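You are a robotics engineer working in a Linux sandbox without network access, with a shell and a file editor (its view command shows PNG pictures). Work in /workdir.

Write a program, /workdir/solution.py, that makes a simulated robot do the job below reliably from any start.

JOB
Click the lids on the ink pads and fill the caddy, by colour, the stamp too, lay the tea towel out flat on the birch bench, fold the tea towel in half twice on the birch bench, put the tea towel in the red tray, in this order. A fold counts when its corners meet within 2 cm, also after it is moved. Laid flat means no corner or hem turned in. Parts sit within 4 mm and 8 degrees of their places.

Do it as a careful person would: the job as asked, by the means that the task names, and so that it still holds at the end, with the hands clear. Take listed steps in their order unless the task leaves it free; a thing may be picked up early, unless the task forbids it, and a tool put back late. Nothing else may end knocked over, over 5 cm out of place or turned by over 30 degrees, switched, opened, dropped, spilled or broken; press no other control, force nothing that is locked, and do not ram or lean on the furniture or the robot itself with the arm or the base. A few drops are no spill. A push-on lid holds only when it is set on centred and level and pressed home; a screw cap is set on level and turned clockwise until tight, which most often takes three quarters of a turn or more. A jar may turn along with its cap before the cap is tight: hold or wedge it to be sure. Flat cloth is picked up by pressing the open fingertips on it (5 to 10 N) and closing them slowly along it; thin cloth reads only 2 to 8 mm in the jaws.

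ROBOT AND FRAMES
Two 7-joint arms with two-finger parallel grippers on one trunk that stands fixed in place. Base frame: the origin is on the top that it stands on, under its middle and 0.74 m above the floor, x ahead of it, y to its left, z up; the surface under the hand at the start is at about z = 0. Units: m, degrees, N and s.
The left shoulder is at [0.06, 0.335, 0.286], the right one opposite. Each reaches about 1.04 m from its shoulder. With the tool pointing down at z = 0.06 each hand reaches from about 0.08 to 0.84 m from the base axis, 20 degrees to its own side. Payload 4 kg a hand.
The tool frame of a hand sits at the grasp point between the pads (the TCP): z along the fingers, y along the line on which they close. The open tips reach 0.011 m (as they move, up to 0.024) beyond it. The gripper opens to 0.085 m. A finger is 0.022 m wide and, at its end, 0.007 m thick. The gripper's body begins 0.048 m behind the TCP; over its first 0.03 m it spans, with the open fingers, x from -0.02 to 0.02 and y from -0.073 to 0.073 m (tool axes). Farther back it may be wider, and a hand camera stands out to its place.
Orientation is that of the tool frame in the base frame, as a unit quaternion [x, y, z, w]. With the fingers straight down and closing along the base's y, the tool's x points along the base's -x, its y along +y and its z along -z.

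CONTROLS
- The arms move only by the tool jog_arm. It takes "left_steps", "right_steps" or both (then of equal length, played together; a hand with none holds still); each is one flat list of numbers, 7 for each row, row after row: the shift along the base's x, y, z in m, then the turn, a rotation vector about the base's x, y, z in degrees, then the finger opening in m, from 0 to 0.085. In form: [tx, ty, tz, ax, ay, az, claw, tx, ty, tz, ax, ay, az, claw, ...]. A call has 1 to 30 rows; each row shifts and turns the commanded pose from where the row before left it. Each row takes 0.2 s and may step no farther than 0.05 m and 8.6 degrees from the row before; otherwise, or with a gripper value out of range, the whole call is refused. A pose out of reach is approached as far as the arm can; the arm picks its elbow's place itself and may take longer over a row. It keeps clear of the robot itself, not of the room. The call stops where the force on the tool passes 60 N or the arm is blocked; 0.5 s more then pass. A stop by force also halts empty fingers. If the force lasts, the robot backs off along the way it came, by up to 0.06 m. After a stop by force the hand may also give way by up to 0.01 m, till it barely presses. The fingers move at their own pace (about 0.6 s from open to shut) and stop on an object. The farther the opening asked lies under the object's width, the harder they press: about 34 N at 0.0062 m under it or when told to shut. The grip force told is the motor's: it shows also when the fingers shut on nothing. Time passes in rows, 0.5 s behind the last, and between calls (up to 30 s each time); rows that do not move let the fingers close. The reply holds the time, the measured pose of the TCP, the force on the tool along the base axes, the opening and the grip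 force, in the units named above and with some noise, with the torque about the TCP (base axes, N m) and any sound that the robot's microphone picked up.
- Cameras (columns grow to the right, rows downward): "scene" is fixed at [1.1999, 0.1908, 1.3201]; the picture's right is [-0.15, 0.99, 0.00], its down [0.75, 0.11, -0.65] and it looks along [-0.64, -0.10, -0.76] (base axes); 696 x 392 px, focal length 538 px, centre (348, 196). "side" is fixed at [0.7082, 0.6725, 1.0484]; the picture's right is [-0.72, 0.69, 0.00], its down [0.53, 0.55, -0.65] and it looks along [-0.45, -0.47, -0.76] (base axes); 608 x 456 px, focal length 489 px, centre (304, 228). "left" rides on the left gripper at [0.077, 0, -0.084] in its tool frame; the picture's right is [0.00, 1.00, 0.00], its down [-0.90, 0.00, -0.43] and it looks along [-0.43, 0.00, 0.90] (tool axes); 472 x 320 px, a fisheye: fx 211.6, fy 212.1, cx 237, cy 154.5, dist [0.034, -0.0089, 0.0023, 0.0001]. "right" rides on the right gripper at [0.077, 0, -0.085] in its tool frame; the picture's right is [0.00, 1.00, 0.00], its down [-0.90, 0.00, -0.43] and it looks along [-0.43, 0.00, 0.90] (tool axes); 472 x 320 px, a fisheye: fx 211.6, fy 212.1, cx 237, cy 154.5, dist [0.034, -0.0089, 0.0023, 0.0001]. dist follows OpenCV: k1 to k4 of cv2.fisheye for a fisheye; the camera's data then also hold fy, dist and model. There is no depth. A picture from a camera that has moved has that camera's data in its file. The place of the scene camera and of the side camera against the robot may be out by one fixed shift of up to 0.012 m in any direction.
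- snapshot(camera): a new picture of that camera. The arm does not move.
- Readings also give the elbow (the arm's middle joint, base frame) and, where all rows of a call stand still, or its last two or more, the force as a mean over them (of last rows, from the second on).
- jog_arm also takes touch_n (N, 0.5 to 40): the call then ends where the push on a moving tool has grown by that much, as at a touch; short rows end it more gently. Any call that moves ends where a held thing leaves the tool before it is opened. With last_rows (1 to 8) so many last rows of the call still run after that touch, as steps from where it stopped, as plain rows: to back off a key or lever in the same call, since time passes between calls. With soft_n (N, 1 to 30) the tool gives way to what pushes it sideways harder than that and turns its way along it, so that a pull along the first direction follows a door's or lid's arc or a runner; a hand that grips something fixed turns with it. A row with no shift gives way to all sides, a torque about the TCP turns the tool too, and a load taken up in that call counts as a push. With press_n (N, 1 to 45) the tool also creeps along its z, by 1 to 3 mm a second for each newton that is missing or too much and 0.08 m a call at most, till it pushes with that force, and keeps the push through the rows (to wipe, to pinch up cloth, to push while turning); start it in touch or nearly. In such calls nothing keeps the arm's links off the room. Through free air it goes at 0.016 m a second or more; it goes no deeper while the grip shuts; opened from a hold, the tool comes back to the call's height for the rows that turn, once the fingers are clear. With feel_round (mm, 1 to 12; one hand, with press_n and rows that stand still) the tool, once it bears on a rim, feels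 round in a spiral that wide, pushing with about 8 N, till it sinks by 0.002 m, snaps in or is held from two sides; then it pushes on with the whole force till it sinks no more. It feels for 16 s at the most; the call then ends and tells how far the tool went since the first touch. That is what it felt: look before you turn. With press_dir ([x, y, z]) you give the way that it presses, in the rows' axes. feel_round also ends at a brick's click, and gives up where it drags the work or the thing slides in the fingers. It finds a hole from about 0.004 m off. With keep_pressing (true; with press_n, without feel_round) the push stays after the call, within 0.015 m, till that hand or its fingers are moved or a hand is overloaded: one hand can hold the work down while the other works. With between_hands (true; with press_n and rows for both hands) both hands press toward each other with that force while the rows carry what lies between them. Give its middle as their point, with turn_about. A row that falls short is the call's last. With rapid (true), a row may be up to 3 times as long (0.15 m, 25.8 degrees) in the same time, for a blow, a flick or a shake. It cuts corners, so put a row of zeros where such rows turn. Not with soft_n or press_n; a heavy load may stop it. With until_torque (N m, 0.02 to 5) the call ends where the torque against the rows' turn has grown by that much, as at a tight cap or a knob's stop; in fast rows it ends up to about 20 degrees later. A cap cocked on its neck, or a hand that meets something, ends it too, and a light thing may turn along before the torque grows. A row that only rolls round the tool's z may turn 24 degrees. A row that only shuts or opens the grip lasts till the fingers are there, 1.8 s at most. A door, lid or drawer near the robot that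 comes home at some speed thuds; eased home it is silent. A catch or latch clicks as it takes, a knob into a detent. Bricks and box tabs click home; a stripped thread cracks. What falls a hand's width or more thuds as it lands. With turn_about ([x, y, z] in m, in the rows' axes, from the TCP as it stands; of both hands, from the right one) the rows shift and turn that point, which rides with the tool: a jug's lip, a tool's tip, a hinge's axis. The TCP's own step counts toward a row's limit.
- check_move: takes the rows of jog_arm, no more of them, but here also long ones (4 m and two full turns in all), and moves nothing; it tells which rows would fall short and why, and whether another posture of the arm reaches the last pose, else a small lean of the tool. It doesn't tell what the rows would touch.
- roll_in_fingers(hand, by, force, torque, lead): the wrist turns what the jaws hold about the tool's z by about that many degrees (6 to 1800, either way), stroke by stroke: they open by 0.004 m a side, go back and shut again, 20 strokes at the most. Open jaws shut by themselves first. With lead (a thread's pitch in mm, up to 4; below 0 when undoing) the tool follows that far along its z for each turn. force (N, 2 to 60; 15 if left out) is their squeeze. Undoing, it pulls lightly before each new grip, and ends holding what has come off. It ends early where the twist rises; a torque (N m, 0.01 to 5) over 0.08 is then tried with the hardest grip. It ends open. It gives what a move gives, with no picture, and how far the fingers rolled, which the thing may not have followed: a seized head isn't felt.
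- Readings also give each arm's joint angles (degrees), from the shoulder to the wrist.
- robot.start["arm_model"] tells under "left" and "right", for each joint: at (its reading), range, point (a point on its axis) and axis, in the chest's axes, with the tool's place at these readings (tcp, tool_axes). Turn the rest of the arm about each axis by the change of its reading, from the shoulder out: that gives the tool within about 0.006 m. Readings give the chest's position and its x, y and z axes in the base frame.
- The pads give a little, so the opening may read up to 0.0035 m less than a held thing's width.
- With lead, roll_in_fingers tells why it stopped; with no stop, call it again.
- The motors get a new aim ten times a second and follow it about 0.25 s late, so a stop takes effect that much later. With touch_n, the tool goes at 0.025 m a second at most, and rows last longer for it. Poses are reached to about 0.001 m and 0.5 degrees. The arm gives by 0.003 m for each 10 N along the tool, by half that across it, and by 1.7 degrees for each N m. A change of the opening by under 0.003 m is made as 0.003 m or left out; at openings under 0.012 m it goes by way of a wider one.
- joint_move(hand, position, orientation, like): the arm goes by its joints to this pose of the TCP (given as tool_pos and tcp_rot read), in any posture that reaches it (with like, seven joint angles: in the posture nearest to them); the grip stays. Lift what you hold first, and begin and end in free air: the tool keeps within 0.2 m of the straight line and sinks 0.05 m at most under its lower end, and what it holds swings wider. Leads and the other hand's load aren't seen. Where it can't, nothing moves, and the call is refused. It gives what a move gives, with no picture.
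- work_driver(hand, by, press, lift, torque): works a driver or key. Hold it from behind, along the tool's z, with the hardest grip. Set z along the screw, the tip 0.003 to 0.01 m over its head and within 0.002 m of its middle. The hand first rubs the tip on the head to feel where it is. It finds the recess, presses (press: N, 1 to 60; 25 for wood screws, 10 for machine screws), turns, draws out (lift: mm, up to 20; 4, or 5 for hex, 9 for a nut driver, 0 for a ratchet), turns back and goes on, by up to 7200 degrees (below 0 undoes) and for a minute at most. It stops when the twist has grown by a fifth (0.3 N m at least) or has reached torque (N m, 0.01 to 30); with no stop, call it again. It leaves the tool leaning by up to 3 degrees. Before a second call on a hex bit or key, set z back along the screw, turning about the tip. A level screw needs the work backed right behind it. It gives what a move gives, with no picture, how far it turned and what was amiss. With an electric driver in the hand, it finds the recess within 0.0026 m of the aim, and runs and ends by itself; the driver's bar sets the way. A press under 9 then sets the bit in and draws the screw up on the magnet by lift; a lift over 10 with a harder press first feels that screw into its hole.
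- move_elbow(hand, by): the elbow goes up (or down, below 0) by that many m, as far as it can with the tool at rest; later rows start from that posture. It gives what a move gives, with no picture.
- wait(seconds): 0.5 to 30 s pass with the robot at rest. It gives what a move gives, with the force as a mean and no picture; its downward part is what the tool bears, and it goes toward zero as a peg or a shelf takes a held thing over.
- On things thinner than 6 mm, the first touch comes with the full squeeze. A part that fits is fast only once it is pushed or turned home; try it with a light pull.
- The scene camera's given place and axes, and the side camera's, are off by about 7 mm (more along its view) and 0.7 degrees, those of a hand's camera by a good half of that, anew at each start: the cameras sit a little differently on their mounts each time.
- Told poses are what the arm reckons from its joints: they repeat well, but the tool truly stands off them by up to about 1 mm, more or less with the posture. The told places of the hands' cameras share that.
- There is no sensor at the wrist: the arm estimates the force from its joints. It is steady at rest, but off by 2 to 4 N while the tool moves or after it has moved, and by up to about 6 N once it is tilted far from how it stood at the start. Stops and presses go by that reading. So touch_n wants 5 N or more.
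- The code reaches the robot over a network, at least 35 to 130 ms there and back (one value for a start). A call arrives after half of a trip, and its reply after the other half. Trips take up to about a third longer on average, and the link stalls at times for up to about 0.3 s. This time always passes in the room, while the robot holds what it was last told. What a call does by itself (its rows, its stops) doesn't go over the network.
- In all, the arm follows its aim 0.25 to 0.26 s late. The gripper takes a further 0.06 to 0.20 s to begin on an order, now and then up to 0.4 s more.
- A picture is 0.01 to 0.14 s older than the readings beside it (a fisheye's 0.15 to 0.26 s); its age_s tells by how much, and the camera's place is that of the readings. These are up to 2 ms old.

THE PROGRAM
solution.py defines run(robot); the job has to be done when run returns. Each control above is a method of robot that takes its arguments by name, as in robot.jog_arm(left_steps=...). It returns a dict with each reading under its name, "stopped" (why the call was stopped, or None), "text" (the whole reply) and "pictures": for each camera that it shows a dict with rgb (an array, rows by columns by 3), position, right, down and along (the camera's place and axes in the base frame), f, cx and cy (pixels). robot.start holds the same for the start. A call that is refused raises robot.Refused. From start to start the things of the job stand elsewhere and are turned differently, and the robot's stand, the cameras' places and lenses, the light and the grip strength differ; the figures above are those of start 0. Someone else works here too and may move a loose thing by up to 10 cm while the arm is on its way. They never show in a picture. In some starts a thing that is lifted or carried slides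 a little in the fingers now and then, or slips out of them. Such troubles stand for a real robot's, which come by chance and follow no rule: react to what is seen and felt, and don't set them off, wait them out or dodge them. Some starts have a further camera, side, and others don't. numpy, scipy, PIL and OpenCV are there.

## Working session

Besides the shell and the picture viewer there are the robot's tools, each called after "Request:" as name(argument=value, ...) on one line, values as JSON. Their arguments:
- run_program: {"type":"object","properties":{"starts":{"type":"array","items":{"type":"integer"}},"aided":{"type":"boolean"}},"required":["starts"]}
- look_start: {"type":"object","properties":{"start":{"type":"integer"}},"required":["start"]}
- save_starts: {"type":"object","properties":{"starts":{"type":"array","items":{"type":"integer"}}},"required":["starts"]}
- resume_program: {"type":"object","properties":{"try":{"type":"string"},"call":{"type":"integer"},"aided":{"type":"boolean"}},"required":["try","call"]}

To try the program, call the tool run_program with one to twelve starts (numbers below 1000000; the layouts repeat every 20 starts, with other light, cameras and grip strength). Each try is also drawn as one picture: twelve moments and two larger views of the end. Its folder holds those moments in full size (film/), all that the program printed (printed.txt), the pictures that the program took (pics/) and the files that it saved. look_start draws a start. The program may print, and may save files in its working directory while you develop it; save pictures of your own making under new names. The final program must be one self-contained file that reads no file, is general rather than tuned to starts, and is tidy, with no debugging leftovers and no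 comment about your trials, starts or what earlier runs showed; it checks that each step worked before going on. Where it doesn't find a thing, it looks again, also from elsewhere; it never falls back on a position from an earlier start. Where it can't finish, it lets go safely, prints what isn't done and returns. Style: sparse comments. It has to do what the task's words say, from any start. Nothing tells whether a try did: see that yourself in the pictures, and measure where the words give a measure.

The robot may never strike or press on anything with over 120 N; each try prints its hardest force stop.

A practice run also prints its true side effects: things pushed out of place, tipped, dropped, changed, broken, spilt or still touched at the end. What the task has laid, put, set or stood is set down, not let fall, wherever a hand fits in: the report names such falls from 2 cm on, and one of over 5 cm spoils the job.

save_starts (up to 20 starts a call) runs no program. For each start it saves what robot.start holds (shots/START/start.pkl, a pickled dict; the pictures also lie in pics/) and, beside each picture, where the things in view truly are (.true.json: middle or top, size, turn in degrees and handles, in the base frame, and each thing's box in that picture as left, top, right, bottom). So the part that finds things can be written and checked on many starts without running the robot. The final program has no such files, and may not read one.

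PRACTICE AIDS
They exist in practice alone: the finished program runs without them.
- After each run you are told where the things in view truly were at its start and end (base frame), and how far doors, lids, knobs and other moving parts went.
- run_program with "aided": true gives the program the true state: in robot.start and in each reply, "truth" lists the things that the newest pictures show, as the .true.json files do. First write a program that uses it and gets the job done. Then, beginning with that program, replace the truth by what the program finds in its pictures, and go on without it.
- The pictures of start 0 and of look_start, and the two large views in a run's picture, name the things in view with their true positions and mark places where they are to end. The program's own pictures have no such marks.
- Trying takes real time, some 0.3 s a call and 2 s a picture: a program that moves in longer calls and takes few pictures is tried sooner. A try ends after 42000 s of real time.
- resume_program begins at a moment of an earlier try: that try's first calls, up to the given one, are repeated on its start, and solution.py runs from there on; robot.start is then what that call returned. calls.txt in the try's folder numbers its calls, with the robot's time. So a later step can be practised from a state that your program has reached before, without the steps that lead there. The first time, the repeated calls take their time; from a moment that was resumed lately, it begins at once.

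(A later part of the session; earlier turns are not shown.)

View /workdir/tmp/a.png

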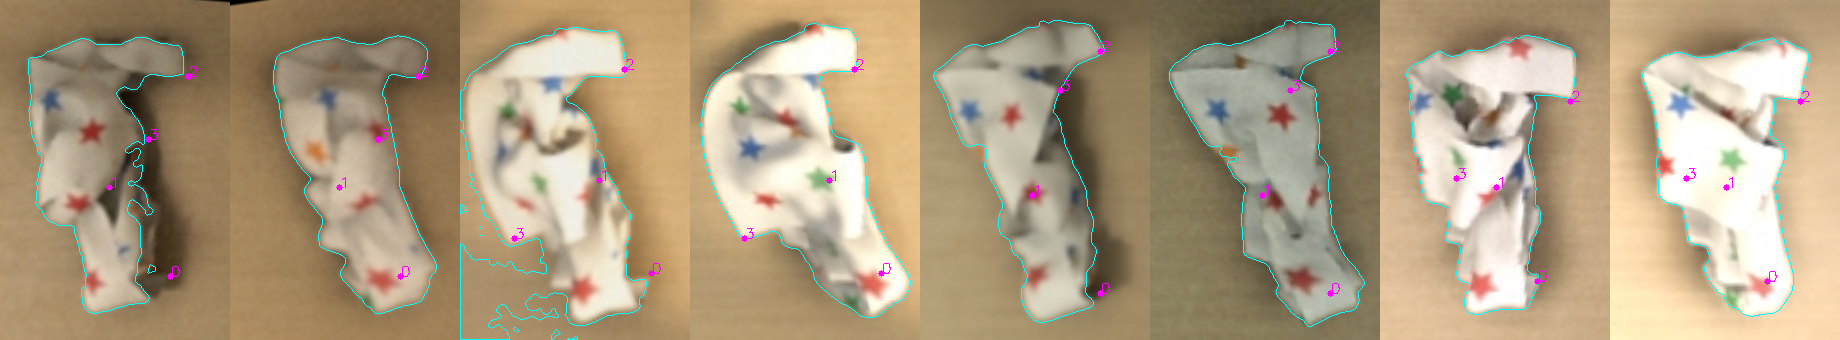

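```bash
cd /workdir && ls . src exp dev runs && cat src/a_core.py
```

```text
.:
__pycache__
b.sh
dev
exp
pics
runs
shots
solution.py
src
start0
tmp

dev:
last.sh
lib.py
mont.py
surv.py
tab.py

exp:
c1.py
dbg.py
dbg_ink.py
e1.py
e2.py
e3.py
e4.py
e5.py
e6.py
e7.py
e8.py
e9.py
lib3.py
lib4.py
r_ink.py

runs:
002_start0
003_start0
004_start0
005_start0
005_start2
005_start7
006_start2
007_start2
008_start2
009_start2
010_start2
011_start2
012_start2
013_start2
014_start0
014_start11
014_start13
014_start18
015_start2
016_start2
017_start2

src:
a_core.py
b_sight.py
c_bench.py
d_ink.py
"""Caps the ink pads, fills the caddy, then spreads, folds and trays the tea towel."""
import itertools

import cv2
import numpy as np
from scipy import ndimage, optimize
from scipy.spatial.transform import Rotation as Rot

HANDS = ("left", "right")
SIDE = {"left": 1.0, "right": -1.0}
OTHER = {"left": "right", "right": "left"}
OPEN = 0.085
UP = np.array([0.0, 0.0, 1.0])
SHOULDER = {h: np.array([0.06, 0.335 * SIDE[h], 0.286]) for h in HANDS}
WRIST = 0.31                # from the wrist's centre to the TCP
ARM_SPAN = (0.258, 0.712)   # from the shoulder to the wrist's centre
TIP = 0.0235                # from the TCP to the shut fingertips
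LENS = np.array([0.077, 0.0, -0.085])


class Trouble(Exception):
    """A step did not work."""


# ---------------------------------------------------------------- geometry

def norm(v):
    return float(np.linalg.norm(v))


def unit(v):
    return np.asarray(v, float) / max(norm(v), 1e-9)


def at(xy, z):
    return np.array([xy[0], xy[1], z], float)


def heading(deg):
    return np.array([np.cos(np.radians(deg)), np.sin(np.radians(deg))])


def bearing(v):
    return float(np.degrees(np.arctan2(v[1], v[0])))


def wrap(deg, period=360.0):
    return (deg + period / 2) % period - period / 2


def down(yaw=0.0, lean=0.0):
    """Fingers down; a positive lean swings the tips toward the camera's side."""
    return Rot.from_euler("ZY", [yaw, 180.0 + lean], degrees=True)


def turned(rotvec):
    return Rot.from_rotvec(rotvec, degrees=True)


def finger_reach(gap):
    return float(np.interp(gap, [0.02, 0.037, 0.055, 0.065, 0.085], [TIP, 0.0225, 0.0194, 0.0172, 0.0106]))


def arm_vector(hand, position, rotation):
    return position - rotation.apply(UP * WRIST) - SHOULDER[hand]


def yaw_and_tilt(rotation):
    back = -rotation.apply(UP)
    tilt = unit(np.cross(UP, back)) * np.degrees(np.arccos(np.clip(back[2], -1, 1)))
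    return bearing(-(turned(-tilt) * rotation).apply([1, 0, 0])), tilt


def wrist_roll(hand, position, rotation):
    """How far the last joint is from the middle of its range."""
    return wrap(yaw_and_tilt(rotation)[0] - bearing(arm_vector(hand, position, rotation)) - SIDE[hand] * 167)


def reachable(hand, position, rotation):
    span = norm(arm_vector(hand, position, rotation))
    return ARM_SPAN[0] < span < ARM_SPAN[1] and abs(wrist_roll(hand, position, rotation)) < 160


def eased(hand, position, rotation):
    """The pose, tilted about the fingertips as far as the arm needs to reach it."""
    tip = position + rotation.apply(UP * TIP)
    for _ in range(60):
        arm = arm_vector(hand, position, rotation)
        if ARM_SPAN[0] < norm(arm) < ARM_SPAN[1]:
            break
        rotation = turned(unit(np.cross(rotation.apply(UP), arm)) * np.sign(norm(arm) - 0.5)) * rotation
        position = tip - rotation.apply(UP * TIP)
    return position, rotation


def tip_pose(xy, height, rotation):
    return at(xy, height) - rotation.apply(UP * TIP), rotation


def lens_pose(xy, height, rotation):
    return at(xy, height) - rotation.apply(LENS), rotation


class View:
    """A picture with its camera model."""

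    def __init__(self, pic, mount=np.zeros(6)):
        self.rgb = np.asarray(pic["rgb"], np.float32)
        self.told = np.array([pic[k] for k in ("position", "right", "down", "along")], float)
        self.f = np.array([pic["f"], pic.get("fy", pic["f"])], float)
        self.c = np.array([pic["cx"], pic["cy"]], float) - 0.5
        self.fisheye = pic.get("model") == "fisheye"
        self.dist = np.array(pic["dist"], float)[:4] if self.fisheye else np.zeros(4)
        self.clear = np.ones(self.rgb.shape[:2], bool)
        self.remount(mount)

    def remount(self, mount):
        self.pos = self.told[0] + mount[:3] @ self.told[1:]
        self.axes = Rot.from_rotvec(mount[3:]).as_matrix() @ self.told[1:]

    def _bend(self, t):
        k, s = self.dist, t * t
        return t * (1 + s * (k[0] + s * (k[1] + s * (k[2] + s * k[3]))))

    def project(self, points):
        q = (np.asarray(points, float) - self.pos) @ self.axes.T
        if not self.fisheye:
            return q[..., :2] / np.maximum(q[..., 2:], 1e-3) * self.f + self.c
        r = np.maximum(np.hypot(q[..., 0], q[..., 1]), 1e-9)
        scale = self._bend(np.arctan2(r, q[..., 2])) / r
        return q[..., :2] * scale[..., None] * self.f + self.c

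    def rays(self, pixels):
        m = (np.asarray(pixels, float) - self.c) / self.f
        r = np.maximum(np.linalg.norm(m, axis=-1, keepdims=True), 1e-9)
        t = r if self.fisheye else np.arctan(r)
        for _ in range(6 if self.fisheye else 0):
            t = t * r / self._bend(t)
        return np.concatenate([m / r * np.sin(t), np.cos(t)], -1) @ self.axes

    def on_plane(self, pixels, z):
        d = self.rays(pixels)
        return self.pos + d * (z - self.pos[2]) / np.minimum(d[..., 2:], -1e-3)

    def hide_robot(self, hand, readings):
        """Mask the rim of the lens, this hand's fingers, the trunk and the arms."""
        rays = self.rays(np.dstack(np.indices(self.clear.shape)[::-1]))
        hidden = (rays @ self.axes[2] < 0.48).astype(np.uint8)
        balls = [(UP * z, 0.06) for z in np.arange(0.0, 0.5, 0.05)]
        for h in HANDS:
            tcp, rot = np.array(readings[h + "_tool_pos"]), Rot.from_quat(readings[h + "_tcp_rot"])
            gap = readings[h + "_finger_gap"]
            y, z = gap / 2, finger_reach(gap)
            frames = [(0.011, y, y + 0.008, z), (0.012, y, y + 0.016, z - 0.034),
                      (0.016, y - 0.002, y + 0.031, z - 0.042), (0.021, 0.005, 0.075, -0.075), (0.021, 0.005, 0.075, -0.11)]
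            blocks = [[(i * x, s * w, d) for x, *ys, d in pair for w in ys for i in (-1, 1)]
                      for pair in zip(frames, frames[1:]) for s in (-1, 1)]
            blocks.append(list(itertools.product((-0.036, 0.036), (-0.04, 0.04), (-0.066, -0.11))))
            for block in blocks:
                corners = tcp + rot.apply(block)
                if h == hand or np.all((corners - self.pos) @ self.axes[2] > 0):
                    cv2.fillConvexPoly(hidden, cv2.convexHull(np.int32(self.project(corners) + 0.5)), 1)
            balls += [(at(SHOULDER[h], z), 0.08) for z in np.arange(0.0, 0.35, 0.05)]
            if h != hand:
                wrist, elbow = tcp - rot.apply(UP * WRIST), np.array(readings[h + "_elbow"])
                balls += [(tcp - rot.apply(UP * d), 0.03 + 0.2 * d) for d in np.linspace(0.09, WRIST, 7)]
                balls += [(tcp + rot.apply(LENS - UP * 0.015), 0.04)]
                balls += [(p, 0.085) for p in np.linspace(wrist, elbow, 8)]
        for centre, radius in balls:
            distance = max(norm(centre - self.pos), radius * 1.05)
            hidden[rays @ unit(centre - self.pos) > np.sqrt(1 - (radius / distance) ** 2)] = 1
        self.clear = cv2.dilate(hidden, np.ones((7, 7))) == 0


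# ---------------------------------------------------------------- the robot

class Arms:
    """Absolute moves and pictures on top of the robot's relative rows."""

    def __init__(self, robot):
        self.robot = robot
        self.now = dict(robot.start)
        self.aim = {h: (self.pos(h), self.rot(h)) for h in HANDS}
        self.snaps = 0
        self.mount = {h: np.zeros(6) for h in HANDS}
        self.claw = {h: 0.0 if self.now[h + "_grasp_force"] > 5 else min(OPEN, self.gap(h)) for h in HANDS}

    def pos(self, hand):
        return np.array(self.now[hand + "_tool_pos"], float)

    def rot(self, hand):
        return Rot.from_quat(self.now[hand + "_tcp_rot"])

    def gap(self, hand):
        return float(self.now[hand + "_finger_gap"])

    def force(self, hand):
        return np.array(self.now[hand + "_ft_force"], float)

    def call(self, name, **args):
        reply = getattr(self.robot, name)(**args)
        self.now.update(reply)
        self.snaps += sum("heard" in line and "snap" in line for line in reply["text"].splitlines())
        return reply

    def look(self, hand):
        view = View(self.call("snapshot", camera=hand)["pictures"][hand], self.mount[hand])
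        view.hide_robot(hand, self.now)
        return view

    def wait(self, seconds):
        return self.call("wait", seconds=seconds)

    def rows(self, rows, **options):
        count = len(next(iter(rows.values())))
        for i in range(0, count, 30):
            steps = {h + "_steps": [float(x) for x in np.ravel(r[i:i + 30])] for h, r in rows.items()}
            reply = self.call("jog_arm", **steps, **options)
            for h, r in rows.items():
                self._track(h, r[i:i + 30], bool(reply["stopped"]) or "press_n" in options)
            if reply["stopped"]:
                break
        return reply

    def _track(self, hand, rows, lost):
        """Follow the commanded pose, which the next rows start from."""
        p, r = self.aim[hand]
        for row in rows:
            p, r = p + row[:3], Rot.from_rotvec(row[3:6], degrees=True) * r
        miss, turn = self.pos(hand) - p, (self.rot(hand) * r.inv()).as_rotvec()
        resting = norm(rows[-1][:3]) < 0.006 and norm(rows[-1][3:6]) < 1.5
        trust = float(lost or norm(self.force(hand)) < 7 and (resting or norm(miss) > 0.005))
        self.aim[hand] = (p + trust * miss, Rot.from_rotvec(trust * turn) * r)

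    def follow(self, paths, speed=0.22, spin=40.0, settle=0, **options):
        """paths: hand -> list of (position, rotation or None); the hands pass them together."""
        rows = {h: [] for h in paths}
        last = {h: self.aim[h] for h in paths}
        for poses in zip(*paths.values()):
            legs = {}
            for h, (p, r) in zip(paths, poses):
                r = last[h][1] if r is None else r
                legs[h] = np.r_[p - last[h][0], (r * last[h][1].inv()).as_rotvec(degrees=True)]
                last[h] = (np.asarray(p, float), r)
            seconds = max(max(norm(d[:3]) / speed, norm(d[3:]) / spin) for d in legs.values())
            n = max(1, int(np.ceil(seconds / 0.2)))
            for h, d in legs.items():
                rows[h] += [np.r_[d / n, self.claw[h]]] * n
        return self.rows({h: r + [np.r_[np.zeros(6), self.claw[h]]] * settle for h, r in rows.items()}, **options)

    def go(self, paths, **options):
        """Like follow, but within the arms' reach and turning the way round that the wrists allow."""
        fine = {}
        for h, poses in paths.items():
            fine[h], (p0, r0) = [], self.aim[h]
            roll = -SIDE[h] * self.now[h + "_joint angles"][6]
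            roll += wrap(wrist_roll(h, p0, r0) - roll)
            for p1, r1 in poses:
                p1, r1 = eased(h, np.asarray(p1, float), r0 if r1 is None else r1)
                (yaw0, tilt0), (yaw1, tilt1) = yaw_and_tilt(r0), yaw_and_tilt(r1)
                swing = wrist_roll(h, p1, r1) - roll
                swing += wrap(yaw1 - yaw0 - swing)
                fine[h] += [eased(h, p0 + (p1 - p0) * s, turned(tilt0 + (tilt1 - tilt0) * s) * down(yaw0 + swing * s))
                            for s in (1 / 3, 2 / 3, 1.0)]
                p0, r0, roll = p1, r1, wrist_roll(h, p1, r1)
        return self.follow(fine, **options)

    def move(self, hand, position, rotation=None, **options):
        return self.follow({hand: [(np.asarray(position, float), rotation)]}, **options)

    def shift(self, hand, delta, **options):
        return self.move(hand, self.aim[hand][0] + delta, **options)

    def grip(self, hands, opening, steps=1, hold=0, **options):
        rows = {}
        for h in [hands] if isinstance(hands, str) else hands:
            ramp = np.linspace(min(OPEN, max(self.gap(h), 0.0)), opening, steps + 1)[1:]
            rows[h] = [np.r_[np.zeros(6), g] for g in list(ramp) + [opening] * hold]
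            self.claw[h] = opening
        return self.rows(rows, **options)
```

```bash
cd /workdir && cat src/b_sight.py src/c_bench.py
```

```text
# ---------------------------------------------------------------- seeing the round parts

COLOURS = ("red", "green", "blue", "orange")
BOARD_TOP = 0.006
CADDY_TOP = 0.02
WELL_DEPTH = 0.008
SHAPES = {  # radius and height of each ring, mm
    "pad": [(18, 0), (18, 19.5), (14.5, 20), (14.5, 25.5), (11.5, 28.5)],
    "lid": [(18.1, 0), (18.3, 12.5), (16, 13.8), (9, 15.2), (2, 16)],
    "capped": [(18, 0), (18.3, 32.5), (16, 33.8), (9, 35.2), (2, 36)],
    "stamp": [(18, 0), (18, 13), (8, 16), (8, 28), (12.1, 36), (12.1, 46), (8, 50)],
    "well": [(19.1, 0)],
}


def chroma(rgb, blur=0.8):
    """Log ratios red/green and green/blue."""
    return -np.diff(np.log(cv2.GaussianBlur(rgb, (0, 0), blur) + 4.0), axis=-1)


def sample(image, pixels):
    pixels = np.float32(pixels)
    return cv2.remap(np.float32(image), pixels[..., 0], pixels[..., 1], cv2.INTER_LINEAR)


def disc(radius):
    return cv2.getStructuringElement(cv2.MORPH_ELLIPSE, (2 * radius + 1,) * 2)


def opened(mask, radius):
    return cv2.morphologyEx(np.uint8(mask), cv2.MORPH_OPEN, disc(radius)) > 0


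def closed(mask, radius):
    return cv2.morphologyEx(np.uint8(mask), cv2.MORPH_CLOSE, disc(radius)) > 0


def grown(mask, radius):
    return cv2.dilate(np.uint8(mask), disc(radius)) > 0


def outlines(mask):
    return [c[:, 0] for c in cv2.findContours(np.uint8(mask), cv2.RETR_EXTERNAL, cv2.CHAIN_APPROX_NONE)[0]]


def wood_tone(view):
    """The commonest chroma on the bench in front of the robot."""
    spots = np.dstack(np.meshgrid(np.arange(0.15, 0.5, 0.004), np.arange(-0.5, 0.5, 0.004), 0.0))
    pixels = view.project(spots)
    tones = sample(chroma(view.rgb, 1.5), pixels)[sample(view.clear, pixels) > 0.99]
    seeds = tones[::len(tones) // 200 + 1]
    near = np.linalg.norm(tones - seeds[:, None], axis=-1) < 0.045
    return np.median(tones[near[np.argmax(near.sum(1))]], axis=0)


def paints(rgb, wood):
    a, b = np.moveaxis(chroma(rgb) - wood, -1, 0)
    red = (a > 0.2) & (b < 0.25 * a - 0.22)
    orange = ~red & ((a > 0.19 + 0.42 * np.maximum(b, 0)) | (a > 0.1) & (b > 0.2 + 0.8 * a))
    return {"red": red, "orange": orange,
            "green": (a < -0.42) & (b > -0.15),
            "blue": (a < -0.22) & (b < -0.45),
            "plain": ~red & ~orange & (a - 0.45 * b > 0.04),
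            "board": (a < -0.185) & (a > -0.4) & (b < -0.03) & (b > -0.33)}


class Part:
    """A turned thing; its pose is the middle of its foot and its tilt vector in radians."""

    def __init__(self, kind, colour, foot, tilt=(0.0, 0.0)):
        self.kind, self.colour = kind, colour
        self.pose = np.r_[foot, tilt].astype(float)
        self.rings = np.array(SHAPES[kind], float) / 1000
        self.height = self.rings[-1, 1]
        self.sunk = 0.0
        self.score = 0.0

    @property
    def foot(self):
        return self.pose[:3]

    @property
    def xy(self):
        return self.pose[:2]

    @property
    def tilt(self):
        return np.degrees(at(self.pose[3:], 0.0))

    @property
    def middle(self):
        return self.place(UP * self.height / 2)

    def place(self, points):
        return self.foot + points @ cv2.Rodrigues(at(self.pose[3:], 0.0))[0].T

    def silhouette(self, view):
        """Own points that lie on the outline in this view, and their normals in the picture."""
        spokes = np.c_[heading(np.arange(0, 360, 10)).T, np.zeros(36)]
        points = np.concatenate([spokes * r + UP * z for r, z in self.rings if z >= self.sunk])
        eye = turned(-self.tilt).apply(view.pos - self.foot)
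        levels = np.union1d(self.rings[:, 1], np.arange(0, self.height, 0.002))
        along = (levels - eye[2]) / (points[:, 2:] - eye[2])
        crossing = np.linalg.norm(eye[:2] + along[..., None] * (points[:, None, :2] - eye[:2]), axis=-1)
        points = points[np.all(crossing > np.interp(levels, *self.rings.T[::-1]) - 1e-4, axis=1)]
        pixels = view.project(self.place(points))
        tangent = view.project(self.place(points + 0.01 * np.cross(UP, points))) - pixels
        normals = tangent[:, ::-1] * [-1, 1]
        return points, normals / np.maximum(np.linalg.norm(normals, axis=1, keepdims=True), 1e-9)


def edges_along(view, pixels, normals, span, shade=0.1):
    """Where the colour outside has half given way along the normals; which are found, and which in view."""
    steps = np.arange(span + 2, -span - 2.1, -0.5)
    spots = pixels[:, None] + normals[:, None] * steps[:, None]
    beside = normals[:, None, ::-1] * [-1, 1]
    colours = np.mean([sample(view.rgb, spots + k * beside) for k in (-1, 0, 1)], axis=0)
    colours = np.log(ndimage.gaussian_filter1d(colours, 1.0, axis=1, mode="nearest") + 10)
    change = colours - colours[:, :3].mean(1, keepdims=True)
    change -= (1 - shade) * change.mean(-1, keepdims=True)
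    change = np.linalg.norm(change, axis=-1)
    level = 0.5 * np.minimum(change.max(1), 0.6)
    first = np.maximum(np.argmax(change > level[:, None], axis=1), 1)
    inner, outer = (change[np.arange(len(first)), first - k] for k in (0, 1))
    offset = steps[first] + 0.5 * (inner - level) / np.maximum(inner - outer, 1e-6)
    visible = np.all(sample(view.clear, spots) > 0.99, axis=1)
    return offset, visible & (level > 0.03) & (np.abs(offset) < span), visible


def solve(misfit, start, scale):
    """A few robust Gauss-Newton steps."""
    x = np.array(start, float)
    for _ in range(3):
        r = misfit(x)
        slope = np.array([misfit(x + d) - r for d in np.eye(len(x)) * 1e-6]).T / 1e-6
        step, weight = 0 * x, np.ones(len(r))
        for _ in range(8):
            step = np.linalg.solve(slope.T * weight @ slope + np.eye(len(x)), -slope.T * weight @ r)
            weight = 1 / (1 + ((r + slope @ step) / scale) ** 2)
        x += step
    return x, misfit(x)


def fit(views, parts, free, spans=(5, 3, 2), mount=None):
    """Pull the parts' outlines onto the edges in the views; with a mount, correct that too."""
    for span in spans:
        marks, visible, poses = [], np.zeros(len(parts)), [p.pose.copy() for p in parts]
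        for (i, part), view in itertools.product(enumerate(parts), views):
            points, normals = part.silhouette(view)
            pixels = view.project(part.place(points))
            shade = 1.0 if part.kind == "well" else 0.4 if part.sunk else 0.1
            offset, good, seen = edges_along(view, pixels, normals, span, shade)
            marks.append((i, view, points[good], normals[good], (pixels + normals * offset[:, None])[good]))
            visible[i] += seen.sum()

        def misfit(x):
            for k, part in enumerate(parts):
                part.pose[:free] = x[k * free:(k + 1) * free]
            for view in views if mount is not None else ():
                view.remount(x[-6:])
            gaps = [np.sum((v.project(parts[k].place(p)) - q) * n, 1) for k, v, p, n, q in marks]
            return np.concatenate(gaps + [(p.pose - q) * [200, 200, 200, 4, 4] for p, q in zip(parts, poses)])

        start = np.concatenate([p.pose[:free] for p in parts] + ([] if mount is None else [mount]))
        x, rest = solve(misfit, start, 0.25 * span)
        mount = None if mount is None else x[-6:]
    owner = np.concatenate([np.full(len(m[2]), m[0]) for m in marks])
    for i, part in enumerate(parts):
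        part.score = float(np.sum(np.exp(-(rest[:len(owner)][owner == i] / 0.9) ** 2)) / max(visible[i], 20))
    return mount


def blobs(view, wood, colours):
    """Colour and middle pixel of each patch about as large as an ink pad."""
    found, masks = [], paints(view.rgb, wood)
    for colour in colours:
        for line in outlines(closed(opened(masks[colour], 1), 1)):
            hull = cv2.moments(cv2.convexHull(line))
            if hull["m00"] < 40 or not view.clear[line[:, 1], line[:, 0]].all() or line[:, 1].min() == 0:
                continue
            middle = np.array([hull["m10"], hull["m01"]]) / hull["m00"]
            radius = 0.018 * view.f[0] / norm(view.on_plane(middle, 0.017) - view.pos)
            if 0.4 < hull["m00"] / (np.pi * radius ** 2) < 2.6 and cv2.contourArea(line) > 0.5 * hull["m00"]:
                found.append((colour, middle))
    return found


def sightings(views, wood, colours, centre, apart):
    """Patches near the centre, grouped across the views: colour, place, [(view, pixel)]."""
    groups = []
    for view in views:
        for colour, pixel in blobs(view, wood, colours):
            spot = view.on_plane(pixel, 0.03 if colour == "plain" else 0.017)
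            if norm(spot[:2] - centre) > 0.36:
                continue
            near = [g for g in groups if g[0] == colour and norm(g[1] - spot) < apart and g[2][-1][0] is not view]
            if near:
                near[0][2].append((view, pixel))
            else:
                groups.append((colour, spot, [(view, pixel)]))
    return groups


def rough_mount(views, wood, centre):
    groups = [g for g in sightings(views, wood, COLOURS, centre, 0.025) if len(g[2]) > 2]
    if len(groups) < 4:
        raise Trouble("too few ink pads in view to check the camera")

    def misfit(x):
        for view in views:
            view.remount(x[-6:])
        gaps = [view.project(x[3 * k:3 * k + 3]) - pixel for k, g in enumerate(groups) for view, pixel in g[2]]
        return np.r_[np.ravel(gaps), x[-6:] * 100]

    return solve(misfit, np.r_[np.ravel([g[1] for g in groups]), np.zeros(6)], 1.0)[0][-6:]


def resting_poses(board, xy):
    """The foot heights and tilts that a part can have there: on the board, beside it or on its edge."""
    depth, across = float(board.depth(xy)), board.axes[np.argmin(board.margins(xy))]
    outward = across * np.sign((xy - board.centre) @ across)
    leaning = (0.005, np.radians(16.0) * np.cross(UP, at(outward, 0.0))[:2])
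    return [(BOARD_TOP, (0, 0))] * (depth > -0.008) + [(0.0, (0, 0))] * (depth < -0.012) + [leaning] * (-0.026 < depth < 0.008)


def find_parts(views, wood, board, wells=None):
    """Pads, lids and the stamp, and the wells that are empty."""
    found = []
    for well in wells or ():
        empty = Part("well", well.colour, well.foot)
        full = Part("stamp" if well.colour == "plain" else "capped", well.colour, well.foot - UP * WELL_DEPTH)
        full.sunk = WELL_DEPTH
        fit(views, [empty, full], 2, (3,))
        found.append(max(empty, full, key=lambda p: p.score))
        found[-1].score += 0.15
    for colour, spot, seen in sightings(views, wood, COLOURS + ("plain",), board.centre, 0.018):
        view, pixel = min(seen, key=lambda s: s[0].rays(s[1])[2])
        for kind in ["stamp"] if colour == "plain" else ["pad", "lid", "capped"] + ["well"] * (wells is None):
            half = SHAPES[kind][-1][1] / 2000
            poses = [(CADDY_TOP, (0, 0))] if kind == "well" else resting_poses(board, view.on_plane(pixel, half + 0.005)[:2])
            for (z, tilt), free in [(p, 2) for p in poses] + [(poses[0], 5)] * (kind != "well"):
                part = Part(kind, colour, np.zeros(3), tilt)
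                part.pose[:3] = at(view.on_plane(pixel, z + half) - part.middle, z)
                fit(views, [part], 2, (5,))
                fit(views, [part], free, (4, 3, 2)[free == 2:])
                part.score -= 0.2 * (free == 5)
                if norm(part.xy - spot[:2]) < 0.03 and -0.004 < part.foot[2] < 0.035:
                    found.append(part)
    parts = []
    for part in sorted(found, key=lambda p: -p.score):
        if part.score > 0.42 and all(norm(part.middle[:2] - p.middle[:2]) > 0.025 for p in parts):
            parts.append(part)
    return parts


# ---------------------------------------------------------------- the bench

TRAY_RIM = 0.035


class Plan:
    """A top view at one height; rows run along x, columns along y."""

    def __init__(self, view, centre, half, z=0.0, step=0.002):
        self.origin, self.step = np.subtract(centre, half), step
        self.xy = self.origin + step * np.dstack(np.indices(np.int32(np.broadcast_to(half, 2) * 2 / step)))
        pixels = view.project(np.dstack([self.xy, np.full(self.xy.shape[:2], z)]))
        self.rgb = sample(view.rgb, pixels)
        self.clear = sample(view.clear, pixels) > 0.99

    def largest(self, mask, least):
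        """The outline of the largest patch, if it has that area."""
        line = max(outlines(mask), key=cv2.contourArea, default=None)
        if line is not None and cv2.contourArea(line) * self.step ** 2 > least:
            return self.origin + self.step * line[:, ::-1]
        return None


class Box:
    """The smallest rectangle round some points; its first axis is the one nearer to x."""

    def __init__(self, points):
        angle = wrap(cv2.minAreaRect(np.float32(points * 1000))[2], 90.0)
        self.axes = np.array([heading(angle), heading(angle + 90)])
        own = points @ self.axes.T
        self.half = np.ptp(own, axis=0) / 2
        self.centre = (own.min(0) + self.half) @ self.axes

    def margins(self, xy):
        return self.half - np.abs((xy - self.centre) @ self.axes.T)

    def depth(self, xy):
        """How far inside; negative outside."""
        return self.margins(xy).min(-1)

    def corners(self):
        return self.centre + np.array([[1, 1], [1, -1], [-1, -1], [-1, 1]]) * self.half @ self.axes


class Bench:
    """Where the large things stand, and how the wood looks to each camera."""

    def __init__(self, arms):
        self.arms = arms
        self.board = self.tray = self.edge = None
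        for x, y, z in ((0.33, 0.22, 0.42), (0.3, 0.38, 0.48), (0.38, 0.3, 0.34)):
            arms.go({h: [(np.array([x, SIDE[h] * y, z]), down(SIDE[h] * 10))] for h in HANDS})
            views = {h: arms.look(h) for h in HANDS}
            self.wood = {h: wood_tone(views[h]) for h in HANDS}
            for h in HANDS:
                self.see_board(h, views[h])
                self.see_tray(OTHER[h], views[OTHER[h]])
                self.see_edge(h, views[h])
            if self.board and self.tray and self.edge:
                break

    def see_board(self, hand, view):
        plan = Plan(view, (0.34, 0.0), (0.21, 0.65), BOARD_TOP)
        mask = opened(paints(plan.rgb, self.wood[hand])["board"] & plan.clear, 1)
        mask = opened(ndimage.binary_fill_holes(mask) & closed(mask, 11), 5)
        line = plan.largest(grown(mask, 1), 0.015)
        if line is not None:
            self.board = Box(line)

    def see_tray(self, hand, view):
        plan = Plan(view, (0.36, 0.0), (0.3, 0.7), TRAY_RIM)
        a, b = np.moveaxis(chroma(plan.rgb) - self.wood[hand], -1, 0)
        mask = opened((a > 0.1) & (a - b > 0.33) & (b < 0.1) & plan.clear, 3)
        line = plan.largest(mask, 0.05)
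        if line is not None:
            self.tray = Box(line)
        return line is not None

    def see_edge(self, hand, view):
        plan = Plan(view, (0.55, 0.0), (0.2, 0.2))
        a, b = np.moveaxis(chroma(plan.rgb) - self.wood[hand], -1, 0)
        wood = (np.abs(a) < 0.08) & (np.abs(b) < 0.09) & plan.clear
        share = wood.sum(1) / np.maximum(plan.clear.sum(1), 20)
        ends = np.flatnonzero((share[:-1] > 0.4) & (share[1:] <= 0.4))
        if len(ends):
            self.edge = plan.xy[ends[-1] - 3, 0, 0]

    def park(self, hand):
        self.arms.go({hand: [(np.array([0.36, SIDE[hand] * 0.56, 0.28]), down(SIDE[hand] * 90))]})
```

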